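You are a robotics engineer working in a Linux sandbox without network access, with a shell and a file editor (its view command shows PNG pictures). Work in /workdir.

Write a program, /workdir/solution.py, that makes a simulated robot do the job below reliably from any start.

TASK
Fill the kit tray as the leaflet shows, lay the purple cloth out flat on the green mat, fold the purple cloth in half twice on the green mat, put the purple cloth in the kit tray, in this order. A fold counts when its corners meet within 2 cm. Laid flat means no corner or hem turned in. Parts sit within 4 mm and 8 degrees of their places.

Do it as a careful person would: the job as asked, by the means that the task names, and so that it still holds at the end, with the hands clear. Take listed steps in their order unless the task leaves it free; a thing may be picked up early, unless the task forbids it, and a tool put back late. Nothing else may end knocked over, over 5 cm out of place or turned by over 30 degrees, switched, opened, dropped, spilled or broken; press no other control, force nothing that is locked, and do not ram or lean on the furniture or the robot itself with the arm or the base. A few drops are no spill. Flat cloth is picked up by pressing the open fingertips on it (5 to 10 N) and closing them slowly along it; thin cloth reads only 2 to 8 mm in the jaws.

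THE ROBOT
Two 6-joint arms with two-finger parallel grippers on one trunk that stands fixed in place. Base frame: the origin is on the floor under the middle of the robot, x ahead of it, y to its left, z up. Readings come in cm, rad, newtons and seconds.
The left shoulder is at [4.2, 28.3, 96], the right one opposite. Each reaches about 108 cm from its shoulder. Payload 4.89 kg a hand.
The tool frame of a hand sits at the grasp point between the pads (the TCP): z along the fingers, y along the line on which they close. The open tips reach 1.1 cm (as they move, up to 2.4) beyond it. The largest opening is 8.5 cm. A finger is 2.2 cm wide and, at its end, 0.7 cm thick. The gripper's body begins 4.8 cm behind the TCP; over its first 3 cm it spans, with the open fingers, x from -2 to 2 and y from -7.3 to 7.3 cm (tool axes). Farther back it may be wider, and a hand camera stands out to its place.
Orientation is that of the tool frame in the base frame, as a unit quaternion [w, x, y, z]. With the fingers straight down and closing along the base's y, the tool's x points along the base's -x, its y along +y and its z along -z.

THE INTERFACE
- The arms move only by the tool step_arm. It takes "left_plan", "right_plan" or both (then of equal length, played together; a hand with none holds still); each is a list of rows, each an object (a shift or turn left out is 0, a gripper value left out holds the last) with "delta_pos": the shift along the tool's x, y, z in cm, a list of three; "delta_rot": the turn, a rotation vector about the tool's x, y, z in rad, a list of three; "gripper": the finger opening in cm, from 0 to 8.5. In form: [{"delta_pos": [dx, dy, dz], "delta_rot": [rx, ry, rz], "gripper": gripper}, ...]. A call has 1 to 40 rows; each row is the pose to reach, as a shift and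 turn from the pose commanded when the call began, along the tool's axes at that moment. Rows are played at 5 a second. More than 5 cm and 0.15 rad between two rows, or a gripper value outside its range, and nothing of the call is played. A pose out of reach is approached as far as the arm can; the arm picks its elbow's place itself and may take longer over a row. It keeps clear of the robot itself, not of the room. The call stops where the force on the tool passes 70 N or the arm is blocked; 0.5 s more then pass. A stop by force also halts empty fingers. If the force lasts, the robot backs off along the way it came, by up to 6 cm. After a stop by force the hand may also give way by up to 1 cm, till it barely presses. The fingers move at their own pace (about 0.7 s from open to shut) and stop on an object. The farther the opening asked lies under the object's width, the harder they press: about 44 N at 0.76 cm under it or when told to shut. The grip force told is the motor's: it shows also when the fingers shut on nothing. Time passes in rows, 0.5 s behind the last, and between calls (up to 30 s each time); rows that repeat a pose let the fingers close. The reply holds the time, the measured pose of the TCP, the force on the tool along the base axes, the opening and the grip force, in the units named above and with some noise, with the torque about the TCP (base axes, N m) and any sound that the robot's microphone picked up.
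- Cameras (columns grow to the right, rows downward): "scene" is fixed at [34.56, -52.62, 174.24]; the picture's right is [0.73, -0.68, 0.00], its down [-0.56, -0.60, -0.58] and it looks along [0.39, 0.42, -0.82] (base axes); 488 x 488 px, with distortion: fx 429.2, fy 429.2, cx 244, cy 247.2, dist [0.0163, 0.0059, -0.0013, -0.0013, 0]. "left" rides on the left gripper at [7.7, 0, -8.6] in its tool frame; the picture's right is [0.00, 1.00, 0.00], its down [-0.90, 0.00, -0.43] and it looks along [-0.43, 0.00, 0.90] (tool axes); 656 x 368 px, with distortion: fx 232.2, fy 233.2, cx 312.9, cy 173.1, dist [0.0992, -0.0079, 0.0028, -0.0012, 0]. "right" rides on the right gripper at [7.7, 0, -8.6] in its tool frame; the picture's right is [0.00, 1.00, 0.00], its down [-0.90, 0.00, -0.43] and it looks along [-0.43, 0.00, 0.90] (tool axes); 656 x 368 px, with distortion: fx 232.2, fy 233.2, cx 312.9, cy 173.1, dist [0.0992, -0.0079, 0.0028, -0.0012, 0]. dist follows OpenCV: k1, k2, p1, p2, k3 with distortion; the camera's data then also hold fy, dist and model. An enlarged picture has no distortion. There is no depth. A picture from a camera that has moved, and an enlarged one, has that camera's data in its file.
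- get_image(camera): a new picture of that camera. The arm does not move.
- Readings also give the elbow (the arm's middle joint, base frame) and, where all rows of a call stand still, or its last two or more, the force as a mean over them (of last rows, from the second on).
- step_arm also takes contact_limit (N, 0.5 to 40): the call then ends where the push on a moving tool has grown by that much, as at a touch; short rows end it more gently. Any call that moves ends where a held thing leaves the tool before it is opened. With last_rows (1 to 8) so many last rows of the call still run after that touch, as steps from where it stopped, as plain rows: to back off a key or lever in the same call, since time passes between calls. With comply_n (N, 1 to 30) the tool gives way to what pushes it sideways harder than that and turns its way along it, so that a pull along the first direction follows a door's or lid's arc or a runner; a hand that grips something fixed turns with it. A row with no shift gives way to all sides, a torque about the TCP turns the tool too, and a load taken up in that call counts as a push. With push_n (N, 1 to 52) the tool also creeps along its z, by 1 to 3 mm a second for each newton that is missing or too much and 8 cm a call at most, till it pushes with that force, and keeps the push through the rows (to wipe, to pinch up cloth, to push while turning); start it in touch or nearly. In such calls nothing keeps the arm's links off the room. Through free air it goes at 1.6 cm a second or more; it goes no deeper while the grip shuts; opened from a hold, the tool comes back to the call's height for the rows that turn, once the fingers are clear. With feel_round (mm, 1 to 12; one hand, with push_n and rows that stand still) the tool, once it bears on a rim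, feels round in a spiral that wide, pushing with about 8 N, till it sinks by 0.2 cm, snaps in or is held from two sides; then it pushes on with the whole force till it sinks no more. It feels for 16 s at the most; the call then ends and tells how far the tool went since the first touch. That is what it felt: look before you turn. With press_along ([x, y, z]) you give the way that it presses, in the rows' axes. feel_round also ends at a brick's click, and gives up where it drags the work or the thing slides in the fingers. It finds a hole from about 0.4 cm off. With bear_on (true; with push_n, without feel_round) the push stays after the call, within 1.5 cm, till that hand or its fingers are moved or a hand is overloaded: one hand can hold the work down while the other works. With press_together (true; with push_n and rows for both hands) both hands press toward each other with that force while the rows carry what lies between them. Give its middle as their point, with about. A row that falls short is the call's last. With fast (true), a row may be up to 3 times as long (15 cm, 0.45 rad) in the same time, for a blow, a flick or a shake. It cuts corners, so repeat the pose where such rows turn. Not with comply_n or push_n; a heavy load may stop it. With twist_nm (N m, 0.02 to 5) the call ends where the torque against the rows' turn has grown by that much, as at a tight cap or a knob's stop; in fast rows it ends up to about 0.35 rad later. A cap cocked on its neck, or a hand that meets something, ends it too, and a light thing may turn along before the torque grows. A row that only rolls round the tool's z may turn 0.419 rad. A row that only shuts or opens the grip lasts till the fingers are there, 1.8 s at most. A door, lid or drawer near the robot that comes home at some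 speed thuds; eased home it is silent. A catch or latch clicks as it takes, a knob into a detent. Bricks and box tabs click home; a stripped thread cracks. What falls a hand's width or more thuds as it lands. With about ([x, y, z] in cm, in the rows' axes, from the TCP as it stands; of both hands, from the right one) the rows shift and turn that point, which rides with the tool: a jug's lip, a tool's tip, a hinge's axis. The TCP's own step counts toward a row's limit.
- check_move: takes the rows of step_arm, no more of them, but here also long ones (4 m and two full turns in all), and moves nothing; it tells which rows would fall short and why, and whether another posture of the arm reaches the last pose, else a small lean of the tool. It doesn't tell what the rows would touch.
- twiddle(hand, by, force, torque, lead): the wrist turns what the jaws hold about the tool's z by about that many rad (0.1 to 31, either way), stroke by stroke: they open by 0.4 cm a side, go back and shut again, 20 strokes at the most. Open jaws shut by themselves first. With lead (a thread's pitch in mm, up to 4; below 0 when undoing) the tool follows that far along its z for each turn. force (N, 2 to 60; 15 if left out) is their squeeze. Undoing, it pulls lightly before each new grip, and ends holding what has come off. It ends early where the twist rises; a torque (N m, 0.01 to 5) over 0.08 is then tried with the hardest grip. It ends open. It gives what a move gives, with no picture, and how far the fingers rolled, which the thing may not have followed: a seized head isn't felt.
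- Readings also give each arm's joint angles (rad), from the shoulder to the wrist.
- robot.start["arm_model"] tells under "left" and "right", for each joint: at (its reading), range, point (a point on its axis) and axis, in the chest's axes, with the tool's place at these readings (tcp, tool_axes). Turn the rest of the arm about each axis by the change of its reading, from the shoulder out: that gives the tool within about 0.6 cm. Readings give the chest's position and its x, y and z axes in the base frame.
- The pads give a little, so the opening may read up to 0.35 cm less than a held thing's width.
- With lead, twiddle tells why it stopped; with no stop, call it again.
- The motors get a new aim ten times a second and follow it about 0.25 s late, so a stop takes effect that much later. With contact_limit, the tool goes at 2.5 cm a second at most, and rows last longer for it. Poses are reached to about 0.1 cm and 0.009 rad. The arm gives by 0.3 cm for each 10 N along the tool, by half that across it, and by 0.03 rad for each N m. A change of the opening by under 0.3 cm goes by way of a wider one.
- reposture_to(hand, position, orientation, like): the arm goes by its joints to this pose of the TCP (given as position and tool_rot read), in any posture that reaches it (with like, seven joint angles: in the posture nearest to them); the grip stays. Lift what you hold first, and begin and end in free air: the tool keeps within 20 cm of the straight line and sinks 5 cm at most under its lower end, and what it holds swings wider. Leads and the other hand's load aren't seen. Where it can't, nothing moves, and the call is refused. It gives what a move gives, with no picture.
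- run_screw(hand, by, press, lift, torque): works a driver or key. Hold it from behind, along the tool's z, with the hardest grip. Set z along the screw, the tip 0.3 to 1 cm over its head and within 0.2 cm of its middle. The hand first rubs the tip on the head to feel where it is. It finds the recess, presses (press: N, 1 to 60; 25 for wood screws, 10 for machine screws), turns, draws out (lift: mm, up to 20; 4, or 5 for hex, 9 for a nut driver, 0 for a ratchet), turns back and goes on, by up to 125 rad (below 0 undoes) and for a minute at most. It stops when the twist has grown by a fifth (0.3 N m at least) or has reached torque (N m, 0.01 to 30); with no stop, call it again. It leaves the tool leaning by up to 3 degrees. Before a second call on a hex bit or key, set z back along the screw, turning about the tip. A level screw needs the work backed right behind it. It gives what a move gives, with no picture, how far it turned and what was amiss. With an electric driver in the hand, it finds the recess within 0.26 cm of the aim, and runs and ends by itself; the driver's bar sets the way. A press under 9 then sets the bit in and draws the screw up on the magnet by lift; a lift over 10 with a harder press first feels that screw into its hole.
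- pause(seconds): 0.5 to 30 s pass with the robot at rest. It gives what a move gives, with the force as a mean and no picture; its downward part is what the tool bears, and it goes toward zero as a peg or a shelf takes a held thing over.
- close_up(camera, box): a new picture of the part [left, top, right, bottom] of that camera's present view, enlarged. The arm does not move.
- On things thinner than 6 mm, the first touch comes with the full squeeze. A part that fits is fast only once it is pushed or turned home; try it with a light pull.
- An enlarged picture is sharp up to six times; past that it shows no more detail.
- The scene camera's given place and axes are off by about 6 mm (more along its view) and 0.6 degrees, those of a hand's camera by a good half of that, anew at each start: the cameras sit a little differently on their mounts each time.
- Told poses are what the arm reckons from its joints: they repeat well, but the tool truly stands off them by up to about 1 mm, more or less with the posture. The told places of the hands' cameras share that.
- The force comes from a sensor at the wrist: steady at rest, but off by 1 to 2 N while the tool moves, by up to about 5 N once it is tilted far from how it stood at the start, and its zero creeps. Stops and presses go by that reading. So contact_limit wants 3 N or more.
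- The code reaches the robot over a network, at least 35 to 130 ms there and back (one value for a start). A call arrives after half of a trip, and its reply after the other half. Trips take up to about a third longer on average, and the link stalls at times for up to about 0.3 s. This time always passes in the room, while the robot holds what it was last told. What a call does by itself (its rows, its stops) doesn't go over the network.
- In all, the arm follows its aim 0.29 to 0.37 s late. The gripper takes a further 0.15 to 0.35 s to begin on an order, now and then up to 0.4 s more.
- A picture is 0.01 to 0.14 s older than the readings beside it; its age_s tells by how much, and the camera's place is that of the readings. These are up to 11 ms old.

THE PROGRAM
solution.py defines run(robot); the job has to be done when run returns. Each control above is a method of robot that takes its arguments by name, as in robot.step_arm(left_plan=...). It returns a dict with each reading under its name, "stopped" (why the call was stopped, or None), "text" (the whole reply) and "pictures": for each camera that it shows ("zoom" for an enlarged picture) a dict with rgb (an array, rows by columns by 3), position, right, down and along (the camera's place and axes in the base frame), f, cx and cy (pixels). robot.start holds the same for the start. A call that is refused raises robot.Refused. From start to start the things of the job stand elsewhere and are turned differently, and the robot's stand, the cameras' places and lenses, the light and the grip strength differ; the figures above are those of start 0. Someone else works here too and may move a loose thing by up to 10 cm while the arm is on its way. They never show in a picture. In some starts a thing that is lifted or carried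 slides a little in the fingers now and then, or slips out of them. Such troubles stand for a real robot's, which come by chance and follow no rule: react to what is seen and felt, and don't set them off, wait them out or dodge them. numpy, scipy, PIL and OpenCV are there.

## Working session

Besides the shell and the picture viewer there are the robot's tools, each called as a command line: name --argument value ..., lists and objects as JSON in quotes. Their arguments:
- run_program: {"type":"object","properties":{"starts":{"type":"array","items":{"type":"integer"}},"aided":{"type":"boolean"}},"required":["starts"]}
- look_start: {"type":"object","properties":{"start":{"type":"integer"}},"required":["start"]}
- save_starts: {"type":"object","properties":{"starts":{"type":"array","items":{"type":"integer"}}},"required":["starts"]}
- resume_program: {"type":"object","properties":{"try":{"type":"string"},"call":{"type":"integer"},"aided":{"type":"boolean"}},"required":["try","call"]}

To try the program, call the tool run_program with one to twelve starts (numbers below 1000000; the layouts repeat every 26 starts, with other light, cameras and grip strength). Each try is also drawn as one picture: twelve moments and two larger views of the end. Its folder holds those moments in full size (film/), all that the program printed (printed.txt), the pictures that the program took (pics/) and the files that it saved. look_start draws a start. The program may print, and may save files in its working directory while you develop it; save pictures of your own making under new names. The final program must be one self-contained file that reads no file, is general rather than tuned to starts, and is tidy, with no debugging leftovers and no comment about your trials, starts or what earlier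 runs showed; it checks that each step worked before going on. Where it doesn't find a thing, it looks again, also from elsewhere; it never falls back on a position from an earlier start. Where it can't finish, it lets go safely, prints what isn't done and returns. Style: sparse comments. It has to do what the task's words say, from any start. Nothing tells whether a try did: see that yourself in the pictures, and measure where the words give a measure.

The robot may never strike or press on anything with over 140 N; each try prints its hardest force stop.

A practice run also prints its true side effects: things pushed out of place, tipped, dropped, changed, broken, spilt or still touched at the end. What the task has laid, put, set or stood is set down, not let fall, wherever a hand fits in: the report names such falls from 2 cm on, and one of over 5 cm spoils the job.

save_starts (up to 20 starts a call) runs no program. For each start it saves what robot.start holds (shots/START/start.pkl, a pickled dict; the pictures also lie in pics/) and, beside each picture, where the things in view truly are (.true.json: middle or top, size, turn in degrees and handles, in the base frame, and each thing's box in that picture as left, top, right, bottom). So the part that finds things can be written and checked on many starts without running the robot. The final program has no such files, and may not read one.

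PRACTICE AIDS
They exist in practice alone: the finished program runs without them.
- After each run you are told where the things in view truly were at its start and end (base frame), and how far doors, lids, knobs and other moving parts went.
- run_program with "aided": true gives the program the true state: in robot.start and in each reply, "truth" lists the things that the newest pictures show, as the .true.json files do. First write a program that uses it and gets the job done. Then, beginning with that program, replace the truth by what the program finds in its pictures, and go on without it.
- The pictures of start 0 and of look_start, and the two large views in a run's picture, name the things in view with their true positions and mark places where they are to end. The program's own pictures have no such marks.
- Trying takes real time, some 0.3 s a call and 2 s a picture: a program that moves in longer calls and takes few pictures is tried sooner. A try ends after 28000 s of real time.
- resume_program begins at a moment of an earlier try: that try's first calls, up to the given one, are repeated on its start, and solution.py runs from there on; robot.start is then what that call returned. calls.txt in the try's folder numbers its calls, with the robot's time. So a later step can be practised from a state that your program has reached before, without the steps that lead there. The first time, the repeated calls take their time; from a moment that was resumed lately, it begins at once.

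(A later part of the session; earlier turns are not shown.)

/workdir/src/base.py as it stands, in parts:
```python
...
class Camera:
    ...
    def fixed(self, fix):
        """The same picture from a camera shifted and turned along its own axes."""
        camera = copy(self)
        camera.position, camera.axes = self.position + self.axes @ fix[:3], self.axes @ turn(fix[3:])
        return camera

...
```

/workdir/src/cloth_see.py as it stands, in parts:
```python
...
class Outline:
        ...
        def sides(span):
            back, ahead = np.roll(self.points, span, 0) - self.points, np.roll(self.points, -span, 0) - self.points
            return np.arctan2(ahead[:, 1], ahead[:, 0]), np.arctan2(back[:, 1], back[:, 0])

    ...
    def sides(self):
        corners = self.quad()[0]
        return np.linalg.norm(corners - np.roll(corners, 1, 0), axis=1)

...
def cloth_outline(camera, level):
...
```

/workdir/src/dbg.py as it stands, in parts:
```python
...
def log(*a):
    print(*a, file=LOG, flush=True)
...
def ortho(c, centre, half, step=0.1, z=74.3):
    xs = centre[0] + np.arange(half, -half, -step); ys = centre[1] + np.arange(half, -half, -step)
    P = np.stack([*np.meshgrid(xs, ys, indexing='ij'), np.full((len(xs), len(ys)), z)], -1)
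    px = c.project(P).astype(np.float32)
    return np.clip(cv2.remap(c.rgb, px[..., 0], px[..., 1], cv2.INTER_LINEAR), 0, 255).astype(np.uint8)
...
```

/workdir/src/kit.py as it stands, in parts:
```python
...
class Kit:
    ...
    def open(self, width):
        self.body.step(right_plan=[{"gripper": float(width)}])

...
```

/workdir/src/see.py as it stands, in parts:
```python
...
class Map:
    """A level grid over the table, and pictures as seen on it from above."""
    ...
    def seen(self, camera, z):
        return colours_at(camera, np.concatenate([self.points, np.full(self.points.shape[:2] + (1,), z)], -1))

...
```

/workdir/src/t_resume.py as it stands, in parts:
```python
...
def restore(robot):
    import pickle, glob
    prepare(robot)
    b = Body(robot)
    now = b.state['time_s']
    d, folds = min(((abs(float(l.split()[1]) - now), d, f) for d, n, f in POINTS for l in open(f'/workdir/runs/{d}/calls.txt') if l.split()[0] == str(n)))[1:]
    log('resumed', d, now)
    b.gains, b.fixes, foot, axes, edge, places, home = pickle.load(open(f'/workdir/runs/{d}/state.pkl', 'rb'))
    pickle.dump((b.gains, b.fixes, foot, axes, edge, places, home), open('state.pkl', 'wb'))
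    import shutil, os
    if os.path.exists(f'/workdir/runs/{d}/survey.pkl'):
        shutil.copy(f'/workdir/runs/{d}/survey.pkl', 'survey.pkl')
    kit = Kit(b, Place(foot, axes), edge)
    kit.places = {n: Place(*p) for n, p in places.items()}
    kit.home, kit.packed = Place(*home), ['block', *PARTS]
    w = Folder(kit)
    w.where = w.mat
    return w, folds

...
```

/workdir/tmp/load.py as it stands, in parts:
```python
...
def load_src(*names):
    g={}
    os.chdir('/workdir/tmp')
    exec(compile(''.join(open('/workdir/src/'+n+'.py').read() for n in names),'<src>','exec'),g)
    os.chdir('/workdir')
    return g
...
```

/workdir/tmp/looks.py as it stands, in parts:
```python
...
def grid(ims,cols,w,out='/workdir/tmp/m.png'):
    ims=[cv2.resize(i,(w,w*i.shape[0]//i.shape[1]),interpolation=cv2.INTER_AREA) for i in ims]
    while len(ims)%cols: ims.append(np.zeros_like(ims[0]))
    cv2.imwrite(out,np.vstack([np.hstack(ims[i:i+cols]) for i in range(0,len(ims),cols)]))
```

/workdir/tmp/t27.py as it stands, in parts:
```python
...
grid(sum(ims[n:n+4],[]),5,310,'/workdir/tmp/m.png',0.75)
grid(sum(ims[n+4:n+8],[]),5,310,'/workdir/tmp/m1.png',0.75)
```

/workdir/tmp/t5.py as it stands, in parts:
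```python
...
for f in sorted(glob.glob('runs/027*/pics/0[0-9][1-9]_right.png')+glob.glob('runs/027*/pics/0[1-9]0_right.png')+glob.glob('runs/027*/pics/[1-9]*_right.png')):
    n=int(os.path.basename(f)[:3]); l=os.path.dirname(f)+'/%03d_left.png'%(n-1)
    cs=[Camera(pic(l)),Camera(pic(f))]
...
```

```bash
cd /workdir; cat tmp/fs.py; cat tmp/seq.py; cat tmp/t28.py; ls runs | tail -20; ls runs/060_start23; cat runs/060_start23/log.txt | cut -c1-330
```

```text
import sys,re,glob,numpy as np
def pairs(c):
    d=np.linalg.norm(c[:,None]-c,axis=-1)
    return min(max(d[0,1],d[2,3]),max(d[0,2],d[1,3]),max(d[0,3],d[1,2])), d.max()
for d in sorted(glob.glob('/workdir/runs/%s_start*'%sys.argv[1]),key=lambda d:int(d.split('start')[1])):
    last=''; print(d.split('_')[-1])
    for l in open(d+'/log.txt'):
        m=re.match(r'\[ *\d+\| *(\d+)\] (look|in tray|edge|turned) (\[\[.*?\]\]) (\S+) (\S+) area (\d+) off (\S+) sides (\[.*?\]) flaws (\[.*?\])',l)
        if m:
            c=np.array(eval(m[3])); k=last or ('tray' if m[2]=='in tray' else '')
            if k:
                i=0 if k=='fold1' else 1
                print(f"   t{m[1]} {k:6} 3d {pairs(c)[i]:.1f} xy {pairs(c[:,:2])[i]:.1f} off {m[7]} sides {m[8]} top {m[5]}")
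            last=''
        elif ' laid double' in l: last='fold1'
        elif ' laid over' in l: last='fold2'
        elif 'stow offset' in l or 'no clamp' in l or 'too close' in l or 'set down [\'' in l or 'set down []' in l: print('     ',l.strip()[:140])
import sys,re,glob
for d in sorted(glob.glob('/workdir/runs/%s_start*'%sys.argv[1]),key=lambda d:int(d.split('start')[1])):
    out=[]
    for l in open(d+'/log.txt'):
        m=re.match(r'\[ *\d+\| *(\d+)\] (look|in tray) (\[\[.*?\]\]) (\S+) (\S+) area (\d+) off (\S+)',l)
        if m: out.append(('T' if m[2]!='look' else '')+m[4][1:] if m[4][0]=='0' else m[4])
        elif ' laid double' in l: out.append('FOLD')
        elif ' laid over' in l: out.append('FOLD2')
        elif '] laid' in l: out.append({'1':'+','-1':'-'}[l.split('laid ')[1].split()[0]]+('W' if 'True' in l else 'n'))
        elif '] slid' in l: out.append('s')
        elif l.startswith('   rub'): out[-1]=re.findall(r"'(\w+)'",l)[-1].upper()
        elif '] set down [' in l and "'" in l.split('set down')[1][:20] or 'set down []' in l: out.append('SLIP')
        elif '] stowed' in l: out.append('STOW')
        elif '] barred' in l: out.append('barred')
        elif '] drawn' in l: out.append('1')
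        elif l.startswith('   op '): out.append(l.split()[1])
    print(d.split('_')[-1],' '.join(out),'|',l[:13])
import sys; sys.path.insert(0,'/workdir/tmp')
from t21 import *
ims=[]
for d in sorted(glob.glob('runs/%s_start*'%sys.argv[1]),key=lambda d:int(d.split('start')[1])):
    L=looks(d)
    for a,b in zip(L,L[1:]):
        if a.act==sys.argv[2]:
            ims.append(show(b,int(sys.argv[3])))
print(len(ims))
grid(ims[:20],5,310,'/workdir/tmp/m.png',0.7)
052_start23
053_start23
054_start23
055_start23
056_start23
057_start23
058_start27
058_start28
058_start29
058_start30
058_start32
058_start35
058_start37
058_start39
058_start41
058_start42
058_start44
058_start47
059_start23
060_start23
calls.txt
film
film.png
log.txt
pics
printed.txt
solution.py
state.pkl
v01_once.png
v02_edge.png
v03_twice.png
v04_edge.png
v05_hang.png
v06_tray.png
resumed 042_start23 478.0
[    9|  480] look [[65.3, 1.9, 74.5], [65.7, 31.2, 74.3], [66.3, 31.8, 74.3], [65.4, 2.0, 74.4]] 0.5 75.5 area 447 off 0.35 sides [29.92, 14.93, 29.74, 15.0] flaws [0.18, 0.25, 0.34, 0.36] 
[   48|  491] slid [ 6. -8.] 0  | l p[79.1, 8.6, 75.6] F[-1.2, 2.5, 8.2] o8.03 g3.1
[   63|  498] turned [[93.3, 0.4, 74.5], [64.3, 1.9, 74.3], [63.8, 2.5, 74.3], [93.1, 0.4, 74.3]] 0.51 75.3 area 436 off 0.39 sides [14.83, 29.6, 14.77, 29.46] flaws [0.39, 0.2, 0.15, 0.16] 
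[   90|  506] slid [-6. -0.] 0  | l p[64.2, 8.5, 75.6] F[3.1, 0.0, 7.4] o8.07 g2.8
[  103|  512] edge [[87.9, 1.2, 74.5], [59.2, 1.2, 72.3], [59.2, 1.7, 71.7], [87.6, 1.1, 74.4]] 0.5 74.9 area 427 off 0.64 sides [14.84, 28.97, 14.7, 28.89] flaws [0.65, 0.16, 0.14, 0.22] 
   excess [-0.57 -0.42]
[  149|  528] clamped [[87.9, 1.2, 74.5], [58.6, 1.3, 75.4], [58.7, 1.6, 75.2], [87.6, 1.1, 74.4]]  | l p[58.3, 14.6, 75.4] F[1.5, -2.2, 0.2] o0.23 g43.6 | r p[58.3, 2.4, 75.3] F[-0.7, -0.2, 1.1] o0.23 g43.6
[  179|  532] top 1.12 [[27.67, 88.13, -0.03], [27.52, 87.97, -0.09]] [[87.9, 1.2, 74.5], [72.3, 1.4, 87.4], [72.2, 1.6, 87.5], [87.6, 1.1, 74.4]]  | l p[72.4, 14.5, 87.8] F[-0.1, 0.4, 0.2] o0.23 g44.0 | r p[72.2, 2.5, 87.8] F[0.0, 0.2, -0.5] o0.23 g43.3
[  199|  535] laid over [[87.8, 1.2, 74.5], [84.4, 1.5, 77.5], [84.3, 1.7, 77.6], [87.6, 1.0, 74.4]]  | l p[84.4, 14.4, 77.8] F[0.2, -0.1, 1.0] o0.23 g43.7 | r p[84.3, 2.6, 77.8] F[0.5, 0.0, 0.3] o0.23 g44.0
[  215|  539] brushed [[87.8, 1.1, 74.5], [87.8, 1.4, 75.3], [87.7, 1.7, 75.5], [87.5, 1.0, 74.4]] 
[  225|  548] look [[87.8, 1.1, 74.5], [87.8, 1.4, 75.3], [87.7, 1.7, 75.5], [87.5, 1.0, 74.4]] 0.27 75.8 area 223 off 0.19 sides [15.05, 14.73, 14.97, 14.9] flaws [0.19, 0.16, 0.1, 0.19] 
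[  259|  559] slid [-16.   0.] 0  | l p[64.3, 8.8, 75.7] F[3.2, 0.3, 7.9] o8.11 g2.8
[  273|  566] edge [[72.3, 1.1, 74.5], [72.4, 1.4, 75.3], [72.2, 1.8, 75.5], [72.1, 1.0, 74.4]] 0.26 75.5 area 214 off 0.36 sides [14.99, 14.64, 14.99, 14.02] flaws [0.34, 0.08, 0.16, 0.06] 
   excess [-0.02  0.15]
   scan tray at [81.06, -39.47, 73.98] yaw 151.3 tilt 0.0 score 0.89 | err [0.56, 0.13, -0.02] true tilt 0 yaw err 1.3
[  279|  570] locate tray at [80.57, -39.63, 73.98] yaw 149.9 tilt 0.0 support 0.91 | err [0.07, -0.03, -0.02] true tilt 0 yaw err -0.1 
[  325|  585] clamped [[72.3, 1.1, 74.5], [72.4, 1.4, 75.3], [72.3, 1.8, 75.5], [72.1, 1.0, 74.4]]  | r p[58.2, 7.6, 75.3] F[-1.2, -0.3, 0.3] o0.43 g32.1
[  366|  590] hanging [[67.7, 2.2, 87.5], [70.3, 1.6, 88.1], [70.6, 1.5, 88.4], [67.5, 1.9, 88.1]]  | r p[69.1, 7.6, 102.5] F[0.9, 0.3, -0.5] o0.39 g31.2
[  432|  598] stowed 60 [[72.6, -39.2, 74.6], [73.1, -38.9, 74.5], [73.6, -39.6, 74.5], [72.7, -38.9, 74.8]]  | r p[85.8, -39.2, 78.3] F[0.2, 0.3, 1.4] o0.43 g31.6
   scan tray at [81.06, -39.47, 73.98] yaw 151.3 tilt 0.0 score 0.80 | err [0.56, 0.13, -0.02] true tilt 0 yaw err 1.3
[  457|  605] locate tray at [80.52, -39.6, 73.98] yaw 149.9 tilt 0.0 support 0.89 | err [0.02, 0.0, -0.02] true tilt 0 yaw err -0.1 
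[  459|  605] in tray [[72.6, -39.2, 74.6], [73.1, -38.9, 74.5], [73.6, -39.6, 74.5], [72.8, -39.0, 74.8]] 0.26 76.0 area 231 off 0.29 sides [14.81, 15.43, 15.11, 15.43] flaws [0.07, 0.22, 0.29, 0.1] 
```

```bash
cd /workdir; cat tmp/t21.py; cat tmp/load.py; python3 tmp/fs.py 058; ls runs/058_start27/pics | tail -5; cat runs/058_start27/calls.txt | tail -5
```

```text
import sys; sys.path.insert(0,'/workdir/tmp')
from load import *
import re
g=load_src('base','dbg','see','find','kit','cloth_see'); globals().update(g)
def looks(d):
    names=sorted(glob.glob(d+'/pics/*.png'),key=lambda f:int(os.path.basename(f).split('_')[0])); num=lambda f:int(os.path.basename(f).split('_')[0])
    zl=[b for a,b in zip(names,names[1:]) if a.endswith('left.png') and b.endswith('zoom.png') and num(b)==num(a)+1]
    out=[]; k=0
    for l in open(d+'/log.txt'):
        m=re.match(r'\[ *\d+\| *(\d+)\] (look|edge|turned) (\[\[.*?\]\]) (\S+) (\S+) area (\d+) off (\S+)',l)
        if m and k<len(zl):
            out.append(SimpleNamespace(t=int(m[1]),kind=m[2],own=np.array(eval(m[3])),open=float(m[4]),top=float(m[5]),area=int(m[6]),file=zl[k],line=l,act='')); k+=1
        elif out:
            if ' laid double' in l: out[-1].act='FOLD'
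            elif ' laid over' in l: out[-1].act='FOLD2'
            elif '] laid' in l: out[-1].act={'1':'+','-1':'-'}[l.split('laid ')[1].split()[0]]+('W' if 'True' in l else 'n')
            elif '] slid' in l: out[-1].act='s'+l.split('slid ')[1].split(']')[0].replace('.','')+']'
            elif l.startswith('   rub'): out[-1].act=re.findall(r"'(\w+)'",l)[-1].upper()+out[-1].act[1:]
            elif l.startswith('   op '): out[-1].act=l.split()[1]+' '+out[-1].act
    return out
def show(k,half=19,label=''):
    c=Camera(pic(k.file)); o=cloth_outline(c,74.3)
    centre=o.centre if o is not None else k.own[:,:2].mean(0)
    im=ortho(c,centre,half,0.08)
    f=lambda p:(int((centre[1]+half-p[1])/.08),int((centre[0]+half-p[0])/.08))
    for p in k.own: cv2.circle(im,f(p),6,(255,255,0),1); cv2.putText(im,'%.1f'%(p[2]-74.3),f(p+[0.6,0.6,0]),0,0.45,(255,255,255),1)
    cv2.putText(im,f"{k.file.split('/')[-3][4:]} t{k.t} {k.open} a{k.area} {k.act} {label}",(4,16),0,0.55,(255,255,0),1)
    return im
if __name__=='__main__':
  if len(sys.argv)>2:
    ims=[]
    for s,t in eval(sys.argv[2]):
        L=looks(f'runs/{sys.argv[1]}_start{s}')
        if isinstance(t,tuple): ims+=[show(k) for k in L if t[0]<=k.t<=t[1]]
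        else: ims.append(show(min(L,key=lambda k:abs(k.t-t))))
    grid(ims,5,310,'/workdir/tmp/m.png',0.75)
  else:
    for d in sorted(glob.glob('runs/%s_start*'%sys.argv[1]),key=lambda d:int(d.split('start')[1])):
        prev=False
        for k in looks(d):
            if k.area>720:
                o=cloth_outline(Camera(pic(k.file)),74.3); q=o.quad()[0]; s=''
                for sx,sy in ((-1,1),(-1,-1),(1,1),(1,-1)):
                    j=np.argmax((q-q.mean(0))@[sx,sy]); c=k.own[np.argmin(np.linalg.norm(k.own[:,:2]-q[j],axis=1))]
                    e=np.linalg.norm(c[:2]-q[j]); s+=' %-9s'%('hang' if c[2]<73.6 else '.' if e<0.9 and c[2]<75.1 else '%.1f/%.1f'%(e,c[2]-74.3))
                print(d.split('start')[1] if not prev else '',k.t,k.area,s,k.act); prev=True
            else: prev=False
import json,cv2,numpy as np,glob,os
def load_src(*names):
    g={}
    os.chdir('/workdir/tmp')
    exec(compile(''.join(open('/workdir/src/'+n+'.py').read() for n in names),'<src>','exec'),g)
    os.chdir('/workdir')
    return g
def pic(path):
    d=json.load(open(path[:-4]+'.json')); d['rgb']=cv2.imread(path)[:,:,::-1].copy(); return d
def grid(ims,cols,w,out='/workdir/tmp/a.png',g=0.8):
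    ims=[cv2.resize(i,(w,int(i.shape[0]*w/i.shape[1])),interpolation=cv2.INTER_AREA) for i in ims]
    h=max(i.shape[0] for i in ims)
    ims=[np.pad(i,((0,h-i.shape[0]),(0,0),(0,0))) for i in ims]
    while len(ims)%cols: ims.append(np.zeros_like(ims[0]))
    a=np.vstack([np.hstack(ims[i:i+cols]) for i in range(0,len(ims),cols)])
    cv2.imwrite(out,(255*(a[:,:,::-1]/255.)**g).astype(np.uint8))
start27
   t442 fold1  3d 0.6 xy 0.6 off 0.26 sides [29.7, 14.92, 29.93, 14.92] top 75.6
   t507 fold2  3d 2.1 xy 1.7 off 0.66 sides [14.61, 14.99, 15.2, 15.52] top 76.0
      stow offset -2.0
   t559 tray   3d 1.7 xy 1.5 off 0.32 sides [15.81, 15.55, 15.32, 15.07] top 76.0
      [ 2016|  805] set down ['left'] | STOP row 3 (right hand): touch | l p[71.6, 8.8, 108.5] F[0.3, 0.5, -0.6] o0.24 g18.6 | r p[71.6, -16.0, 10
      [ 2462|  977] set down ['right']  | l p[66.1, 9.6, 79.6] F[0.5, 0.6, -0.1] o0.0 g3.5 | r p[66.1, -16.5, 79.5] F[0.0, 0.2, -0.4] o0.24 g19.8
start28
   t889 fold1  3d 1.6 xy 1.6 off 0.6 sides [15.03, 29.78, 14.82, 29.88] top 75.8
   t953 fold2  3d 1.7 xy 0.8 off 0.87 sides [15.22, 14.78, 15.63, 14.62] top 76.1
      [ 2311| 1003] set down ['left', 'right'] | STOP row 10 (left hand): the arm was blocked (arm near the other arm) | l p[82.5, 24.4, 89.4] F[1
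start29
      [ 1064|  487] set down ['right'] | STOP row 4 (right hand): touch | l p[71.5, 11.6, 108.5] F[-0.3, 0.6, 1.2] o0.0 g19.1 | r p[71.6, -8.6, 10
   t878 fold1  3d 2.3 xy 2.3 off 0.66 sides [15.14, 29.63, 14.75, 29.88] top 75.5
   t952 fold2  3d 15.4 xy 15.4 off 0.9 sides [14.63, 15.16, 14.64, 14.85] top 77.4
      stow offset -2.0
   t1013 tray   3d 3.4 xy 2.1 off 0.3 sides [15.55, 14.97, 15.12, 14.91] top 77.9
   t1046 tray   3d 3.4 xy 2.1 off 0.3 sides [15.68, 15.01, 15.16, 15.02] top 78.1
start30
   t426 fold1  3d 0.8 xy 0.8 off 0.48 sides [14.52, 29.9, 15.13, 29.5] top 75.4
   t490 fold2  3d 1.4 xy 0.5 off 0.19 sides [15.15, 15.01, 14.73, 14.49] top 76.1
      stow offset 0.0
   t545 tray   3d 1.5 xy 1.4 off 0.28 sides [15.26, 15.73, 15.01, 15.17] top 76.0
   t806 fold1  3d 1.1 xy 0.6 off 0.43 sides [29.84, 14.85, 29.66, 14.92] top 75.6
   t873 fold2  3d 4.0 xy 3.8 off 0.73 sides [14.67, 15.09, 14.97, 15.4] top 76.5
      stow offset 0.0
   t930 tray   3d 3.3 xy 3.3 off 0.48 sides [15.53, 16.08, 15.06, 14.87] top 76.5
start32
   t459 fold1  3d 0.5 xy 0.4 off 0.25 sides [29.62, 14.99, 29.9, 14.92] top 75.5
   t526 fold2  3d 1.5 xy 1.4 off 0.99 sides [15.27, 15.2, 14.46, 15.59] top 76.1
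   t759 fold1  3d 0.6 xy 0.6 off 0.41 sides [14.97, 29.47, 14.82, 29.9] top 75.5
   t824 fold2  3d 1.7 xy 1.3 off 0.75 sides [15.21, 15.31, 15.78, 14.43] top 76.3
   t1142 fold1  3d 1.3 xy 1.2 off 0.51 sides [29.68, 14.83, 29.86, 14.98] top 75.6
   t1209 fold2  3d 1.9 xy 1.6 off 0.43 sides [15.08, 15.17, 15.08, 15.01] top 76.5
      stow offset 0.0
   t1266 tray   3d 2.1 xy 1.9 off 0.35 sides [15.22, 15.53, 15.07, 15.34] top 76.0
   t1296 tray   3d 2.1 xy 1.9 off 0.43 sides [15.33, 15.51, 15.05, 15.42] top 76.2
start35
   t679 fold1  3d 0.8 xy 0.8 off 0.34 sides [29.78, 15.16, 29.95, 14.89] top 75.3
   t745 fold2  3d 2.5 xy 1.6 off 0.33 sides [15.13, 15.04, 14.85, 14.47] top 76.6
      stow offset 0.0
   t802 tray   3d 1.9 xy 1.4 off 0.35 sides [15.09, 15.28, 14.89, 15.15] top 76.5
   t833 tray   3d 1.9 xy 1.5 off 0.38 sides [15.2, 15.33, 15.01, 15.21] top 76.6
start37
   t527 fold1  3d 0.7 xy 0.6 off 0.25 sides [14.8, 29.51, 14.81, 29.95] top 75.6
   t592 fold2  3d 2.3 xy 2.3 off 1.04 sides [15.08, 15.28, 16.48, 14.69] top 76.1
   t1056 fold1  3d 2.0 xy 1.9 off 0.8 sides [30.52, 14.88, 29.75, 14.61] top 76.1
start39
   t842 fold1  3d 1.0 xy 1.0 off 0.36 sides [30.05, 14.85, 29.75, 14.87] top 75.7
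   t906 fold2  3d 1.9 xy 1.9 off 0.39 sides [14.71, 15.06, 15.06, 14.86] top 76.3
      stow offset -2.0
   t961 tray   3d 1.3 xy 1.2 off 0.15 sides [15.46, 14.99, 15.5, 15.14] top 76.0
   t1013 tray   3d 1.2 xy 1.2 off 0.24 sides [15.49, 15.09, 15.55, 15.22] top 76.2
start41
      [  465|  307] set down []  | l p[78.4, 38.5, 78.1] F[0.2, -0.1, -0.2] o0.0 g32.9 | r p[55.9, -38.0, 104.0] F[0.9, -0.3, -0.2] o8.52 g0.1
   t515 fold1  3d 0.5 xy 0.5 off 0.26 sides [29.66, 15.02, 29.82, 14.77] top 75.4
   t580 fold2  3d 2.8 xy 1.6 off 0.2 sides [15.03, 14.87, 14.92, 14.79] top 76.6
      stow offset -2.0
   t632 tray   3d 1.7 xy 1.6 off 0.62 sides [15.53, 15.49, 15.01, 15.39] top 76.2
   t664 tray   3d 1.6 xy 1.6 off 0.64 sides [15.75, 15.51, 14.99, 15.42] top 76.2
start42
   t510 fold1  3d 1.1 xy 1.1 off 0.51 sides [30.08, 14.96, 30.02, 14.86] top 75.5
   t576 fold2  3d 1.4 xy 0.9 off 0.38 sides [14.78, 15.19, 14.87, 14.95] top 76.1
      stow offset 0.0
   t631 tray   3d 0.9 xy 0.9 off 0.19 sides [15.35, 14.76, 15.55, 15.16] top 76.2
   t661 tray   3d 0.8 xy 0.8 off 0.28 sides [15.43, 14.85, 15.59, 15.17] top 76.3
start44
   t677 fold1  3d 0.8 xy 0.8 off 0.31 sides [14.95, 29.81, 15.08, 29.89] top 75.7
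   t742 fold2  3d 10.3 xy 10.2 off 0.77 sides [15.31, 15.07, 15.11, 15.0] top 76.7
      stow offset 0.0
   t797 tray   3d 1.3 xy 1.0 off 0.26 sides [15.25, 15.04, 15.15, 15.48] top 76.3
   t827 tray   3d 1.4 xy 1.0 off 0.23 sides [15.35, 15.09, 15.15, 15.56] top 76.5
start47
   t802 fold1  3d 1.3 xy 0.8 off 0.4 sides [14.99, 29.91, 14.78, 29.74] top 75.7
   t870 fold2  3d 3.2 xy 2.2 off 0.43 sides [14.58, 15.12, 14.94, 15.07] top 76.9
      stow offset -2.0
   t924 tray   3d 2.9 xy 1.7 off 0.37 sides [14.74, 15.3, 15.07, 15.19] top 77.1
   t955 tray   3d 2.9 xy 1.7 off 0.37 sides [14.85, 15.27, 15.05, 15.23] top 77.3
587_zoom.png
603_left.json
603_left.png
604_zoom.json
604_zoom.png
563 1142.2 s step_arm
564 1143.5 s step_arm
565 1146.7 s step_arm
566 1148.0 s step_arm
567 1150.6 s step_arm
```

```bash
cd /workdir; cat > tmp/t30.py <<'EOF'
import sys; sys.path.insert(0,'/workdir/tmp')
from load import *
import re
g=load_src('base','dbg','see','find','kit','cloth_see'); globals().update(g)
def pairs(c):
    d=np.linalg.norm(c[:,None]-c,axis=-1)
    return min(max(d[0,1],d[2,3]),max(d[0,2],d[1,3]),max(d[0,3],d[1,2])), d.max()
def looks(d):
    """match zoom pictures to log lines by area"""
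    num=lambda f:int(os.path.basename(f).split('_')[0])
    names=sorted(glob.glob(d+'/pics/*.png'),key=num)
    zl=[b for a,b in zip(names,names[1:]) if (a.endswith('left.png') or a.endswith('right.png')) and b.endswith('zoom.png') and num(b)==num(a)+1]
    out=[]; last=''
    calls={}
    for l in open(d+'/calls.txt'):
        p=l.split()
        if len(p)>=4 and p[0].isdigit(): calls[int(p[0])]=(float(p[1]),p[3])
    for l in open(d+'/log.txt'):
        m=re.match(r'\[ *\d+\| *(\d+)\] (look|in tray|edge|turned) (\[\[.*?\]\]) (\S+) (\S+) area (\d+) off (\S+)',l)
        if m:
            out.append(SimpleNamespace(t=int(m[1]),kind=m[2],own=np.array(eval(m[3])),top=float(m[5]),area=int(m[6]),off=float(m[7]),stage=last or ('tray' if m[2]=='in tray' else ''),d=d)); last=''
        elif ' laid double' in l: last='fold1'
        elif ' laid over' in l: last='fold2'
    zs=[]
    for f in zl:
        j=json.load(open(f[:-4]+'.json')); zs.append((f,j))
    return out,zs
if __name__=='__main__':
    out,zs=looks('runs/058_start27'); print(len(out),len(zs)); print(zs[-1][1])
EOF
python3 tmp/t30.py
```

```text
26 26
{'position': [61.94, -3.44, 124.91], 'right': [0.0018, 1.0, 0.0024], 'down': [0.9029, -0.0026, 0.4299], 'along': [0.4299, 0.0014, -0.9029], 'f': 827.6, 'cx': 329.0, 'cy': 390.9, 'age_s': 0.022}
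```

```bash
cd /workdir; cat > tmp/t31.py <<'EOF'
import sys; sys.path.insert(0,'/workdir/tmp')
from t30 import *
import pickle
def staged(run):
    res=[]
    for d in sorted(glob.glob('runs/%s_start*'%run),key=lambda d:int(d.split('start')[1])):
        out,zs=looks(d)
        if not os.path.exists(d+'/state.pkl'): continue
        gains,fixes,foot,*_=pickle.load(open(d+'/state.pkl','rb'))
        level=foot[2]+0.2
        zs=zs[-len(out)-6:]
        cams=[]
        for f,j in zs:
            hand='left' if os.path.exists(f.replace(os.path.basename(f),'%03d_left.png'%(int(os.path.basename(f).split('_')[0])-1))) else 'right'
            cams.append((f,hand))
        i=0
        for k in out:
            for n in range(i,len(cams)):
                f,hand=cams[n]
                c=Camera(pic(f),gains[hand]).fixed(fixes[hand]); o=cloth_outline(c,level+0.1)
                if o is not None and abs(o.area-k.area)<1.6:
                    i=n+1; k.cam,k.o,k.level=c,o,level
                    if k.stage: res.append(k)
                    break
    return res
def view(k,half=10,step=0.06):
    im=ortho(k.cam,k.o.centre,half,step,k.level+0.1).astype(float)
    med=np.median(im[im.shape[0]//2-40:im.shape[0]//2+40,im.shape[1]//2-40:im.shape[1]//2+40])
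    im=np.clip(im*130/med,0,255).astype(np.uint8)
    f=lambda p:(int((k.o.centre[1]+half-p[1])/step),int((k.o.centre[0]+half-p[0])/step))
    for p in k.own: cv2.circle(im,f(p),4,(255,255,0),1)
    i=k.stage!='fold1'
    cv2.putText(im,f"{k.d.split('start')[1]} {k.stage} {pairs(k.own)[i]:.1f}/{pairs(k.own[:,:2])[i]:.1f} {getattr(k,'label','')}",(4,16),0,0.55,(255,255,0),1)
    return im
if __name__=='__main__':
    R=staged(sys.argv[1]); pickle.dump([dict(k.__dict__,cam=k.cam.__dict__,o=k.o.points) for k in R],open('tmp/staged%s.pkl'%sys.argv[1],'wb'))
    print(len(R))
    grid([view(k) for k in R if k.stage=='fold2'][:20],5,330,'/workdir/tmp/m.png',1)
    grid([view(k) for k in R if k.stage=='tray'][:20],5,330,'/workdir/tmp/m1.png',1)
EOF
time python3 tmp/t31.py 058
```

```text
50
real	0m7.703s
user	0m6.294s
sys	0m1.469s
```

View /workdir/tmp/m.png

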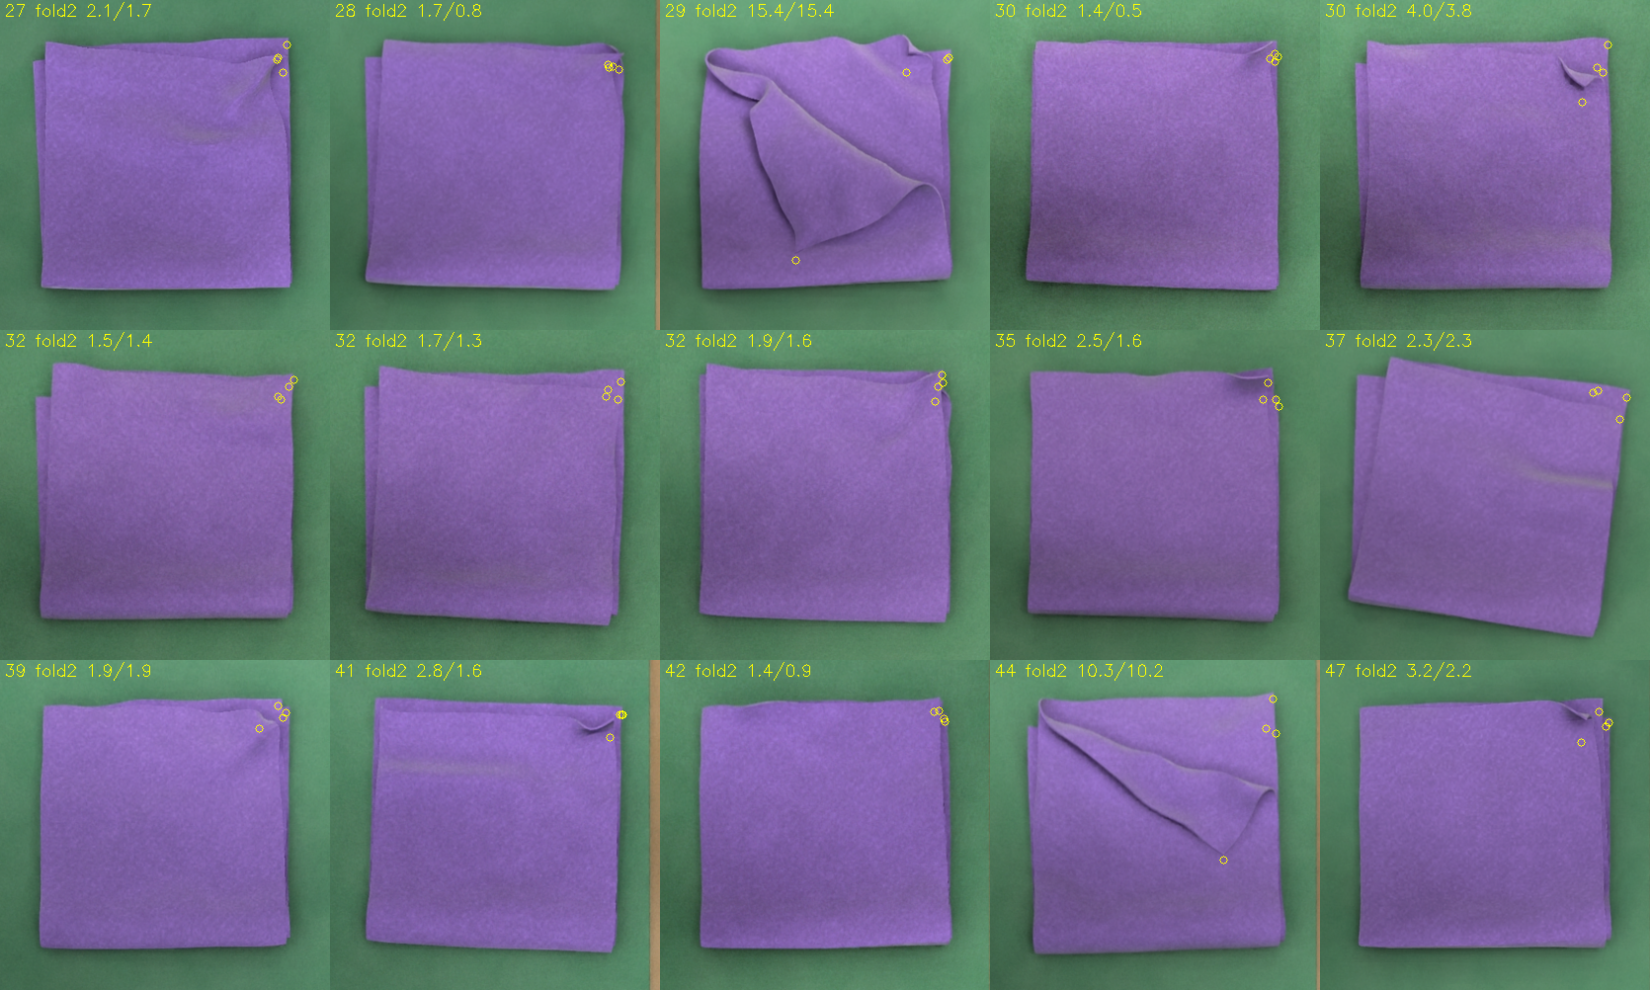

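View /workdir/tmp/m1.png

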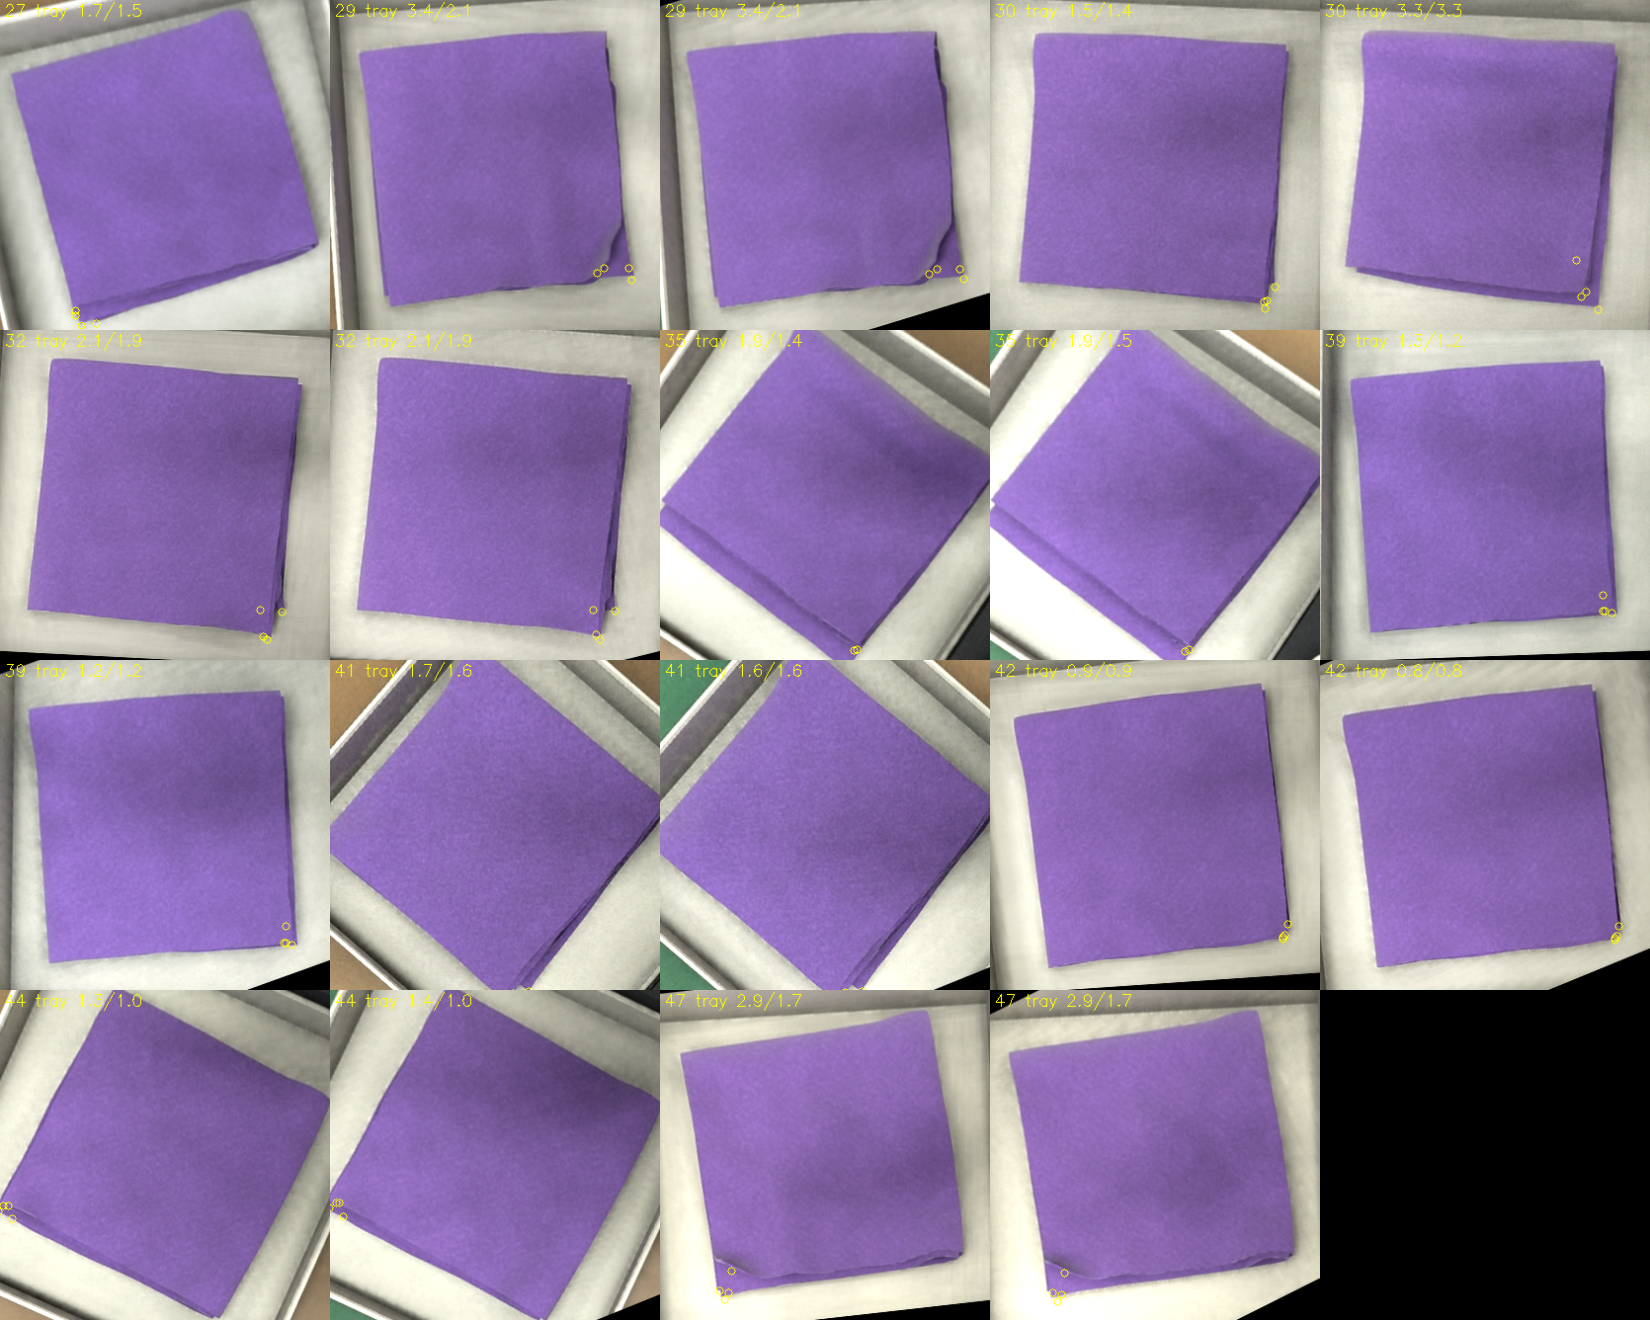

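```bash
cd /workdir; cat > tmp/t32.py <<'EOF'
import sys; sys.path.insert(0,'/workdir/tmp')
from t31 import *
def lines(camera,outline,level):
    grid_=Map(outline.points.min(0)-1,outline.points.max(0)+1,0.1)
    grey=cv2.GaussianBlur(grid_.seen(camera,level)[0][...,2].astype(np.float32),(0,0),0.8)
    mask=cv2.fillPoly(np.zeros(grey.shape,np.uint8),[np.round((outline.points-grid_.points[0,0])[:,::-1]/0.1).astype(np.int32)],1)
    depth=0.1*cv2.distanceTransform(mask,cv2.DIST_L2,5)
    dark=cv2.morphologyEx(grey,cv2.MORPH_BLACKHAT,cv2.getStructuringElement(cv2.MORPH_ELLIPSE,(15,15)))/np.median(grey[mask>0])
    return [np.sort(dark[depth>d])[-15] for d in (0.5,0.9,1.3,1.7,2.2)]
for run in sys.argv[1:]:
  R=staged(run)
  for st in ('fold1','fold2','tray'):
    print(st)
    for k in sorted([k for k in R if k.stage==st],key=lambda k:pairs(k.own)[st!='fold1']):
        i=st!='fold1'
        print(' ',k.d.split('start')[1],k.t,'%.1f/%.1f'%(pairs(k.own)[i],pairs(k.own[:,:2])[i]),'off',k.off,np.round(lines(k.cam,k.o,k.level+0.1),2),np.round(np.sort(cloth_outline(k.cam,k.level+{'fold1':0.3,'fold2':0.5,'tray':0.9}[st]).sides()),1))
EOF
python3 tmp/t32.py 058
```

```text
fold1
  32 459 0.5/0.4 off 0.25 [0.06 0.06 0.06 0.06 0.06] [14.9 14.9 29.5 29.8]
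  41 515 0.5/0.5 off 0.26 [0.06 0.06 0.06 0.06 0.06] [14.7 14.9 29.6 29.7]
  32 759 0.6/0.6 off 0.41 [0.05 0.05 0.05 0.05 0.05] [14.8 14.9 29.4 29.8]
  27 442 0.6/0.6 off 0.26 [0.06 0.06 0.06 0.06 0.06] [14.8 14.9 29.6 29.8]
  37 527 0.7/0.6 off 0.25 [0.06 0.06 0.06 0.06 0.06] [14.8 14.8 29.4 29.9]
  30 426 0.8/0.8 off 0.48 [0.06 0.06 0.06 0.06 0.06] [14.5 15.1 29.4 29.8]
  35 679 0.8/0.8 off 0.34 [0.06 0.06 0.06 0.06 0.06] [14.8 15.1 29.7 29.8]
  44 677 0.8/0.8 off 0.31 [0.06 0.06 0.06 0.06 0.05] [14.9 15.  29.7 29.8]
  39 842 1.0/1.0 off 0.36 [0.06 0.06 0.06 0.06 0.06] [14.8 14.8 29.6 29.9]
  42 510 1.1/1.1 off 0.51 [0.07 0.07 0.07 0.07 0.07] [14.8 14.9 29.9 30. ]
  30 806 1.1/0.6 off 0.43 [0.06 0.06 0.06 0.06 0.06] [14.8 14.9 29.6 29.7]
  47 802 1.3/0.8 off 0.4 [0.06 0.06 0.06 0.06 0.06] [14.7 15.  29.6 29.8]
  32 1142 1.3/1.2 off 0.51 [0.06 0.06 0.06 0.06 0.06] [14.8 14.9 29.5 29.8]
  28 889 1.6/1.6 off 0.6 [0.05 0.05 0.05 0.05 0.05] [14.8 15.  29.7 29.8]
  37 1056 2.0/1.9 off 0.8 [0.16 0.16 0.16 0.16 0.15] [14.6 14.8 29.6 30.4]
  29 878 2.3/2.3 off 0.66 [0.09 0.07 0.07 0.06 0.06] [14.8 15.  29.5 29.8]
fold2
  42 576 1.4/0.9 off 0.38 [0.06 0.06 0.06 0.06 0.06] [14.7 14.7 14.8 15.1]
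  30 490 1.4/0.5 off 0.19 [0.15 0.12 0.1  0.05 0.05] [14.4 14.6 14.9 15. ]
  32 526 1.5/1.4 off 0.99 [0.08 0.06 0.06 0.06 0.06] [14.3 15.1 15.2 15.5]
  28 953 1.7/0.8 off 0.87 [0.1  0.07 0.06 0.06 0.06] [14.5 14.6 15.1 15.5]
  32 824 1.7/1.3 off 0.75 [0.1  0.06 0.06 0.06 0.06] [14.3 15.1 15.2 15.7]
  39 906 1.9/1.9 off 0.39 [0.12 0.12 0.11 0.1  0.07] [14.6 14.7 14.9 14.9]
  32 1209 1.9/1.6 off 0.43 [0.08 0.07 0.07 0.07 0.07] [14.9 14.9 15.  15.1]
  27 507 2.1/1.7 off 0.66 [0.26 0.26 0.19 0.12 0.09] [14.5 14.9 15.1 15.4]
  37 592 2.3/2.3 off 1.04 [0.12 0.11 0.1  0.09 0.08] [14.6 15.  15.2 16.4]
  35 745 2.5/1.6 off 0.33 [0.2  0.17 0.05 0.05 0.05] [14.4 14.7 14.9 15. ]
  41 580 2.8/1.6 off 0.2 [0.34 0.34 0.32 0.11 0.06] [14.7 14.7 14.8 14.9]
  47 870 3.2/2.2 off 0.43 [0.27 0.27 0.14 0.05 0.05] [14.5 14.8 15.  15. ]
  30 873 4.0/3.8 off 0.73 [0.48 0.48 0.48 0.48 0.37] [14.6 14.8 15.  15.3]
  44 742 10.3/10.2 off 0.77 [0.48 0.48 0.48 0.48 0.47] [14.9 15.  15.  15.2]
  29 952 15.4/15.4 off 0.9 [0.45 0.45 0.45 0.45 0.42] [14.5 14.6 14.8 15. ]
tray
  42 661 0.8/0.8 off 0.28 [0.05 0.05 0.05 0.05 0.05] [14.6 14.8 15.1 15.3]
  42 631 0.9/0.9 off 0.19 [0.06 0.05 0.05 0.05 0.05] [14.5 14.9 15.1 15.2]
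  39 1013 1.2/1.2 off 0.24 [0.05 0.05 0.05 0.05 0.05] [14.8 14.9 15.2 15.2]
  39 961 1.3/1.2 off 0.15 [0.06 0.06 0.06 0.06 0.05] [14.7 14.8 15.1 15.2]
  44 797 1.3/1.0 off 0.26 [0.14 0.06 0.06 0.05 0.05] [14.7 14.8 14.9 15.2]
  44 827 1.4/1.0 off 0.23 [0.14 0.06 0.06 0.06 0.06] [14.8 14.9 14.9 15.2]
  30 545 1.5/1.4 off 0.28 [0.06 0.06 0.06 0.06 0.05] [14.8 14.9 15.  15.4]
  41 664 1.6/1.6 off 0.64 [0.34 0.15 0.06 0.06 0.06] [14.7 15.1 15.2 15.4]
  41 632 1.7/1.6 off 0.62 [0.32 0.14 0.06 0.06 0.06] [14.6 15.1 15.2 15.3]
  27 559 1.7/1.5 off 0.32 [0.2  0.13 0.06 0.06 0.05] [14.8 15.  15.2 15.5]
  35 802 1.9/1.4 off 0.35 [0.19 0.19 0.18 0.05 0.05] [14.6 14.8 14.8 15. ]
  35 833 1.9/1.5 off 0.38 [0.19 0.19 0.18 0.06 0.06] [14.7 14.9 14.9 15. ]
  32 1296 2.1/1.9 off 0.43 [0.26 0.05 0.05 0.05 0.05] [14.8 15.  15.1 15.2]
  32 1266 2.1/1.9 off 0.35 [0.18 0.06 0.06 0.06 0.06] [14.8 14.9 15.  15.2]
  47 924 2.9/1.7 off 0.37 [0.24 0.24 0.22 0.09 0.05] [14.4 14.7 14.9 15. ]
  47 955 2.9/1.7 off 0.37 [0.26 0.25 0.21 0.06 0.05] [14.5 14.7 14.9 14.9]
  30 930 3.3/3.3 off 0.48 [0.26 0.13 0.06 0.06 0.06] [14.6 14.8 15.2 15.7]
  29 1013 3.4/2.1 off 0.3 [0.26 0.22 0.05 0.05 0.05] [14.6 14.7 14.8 15.2]
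  29 1046 3.4/2.1 off 0.3 [0.31 0.3  0.05 0.05 0.05] [14.7 14.7 14.8 15.4]
```

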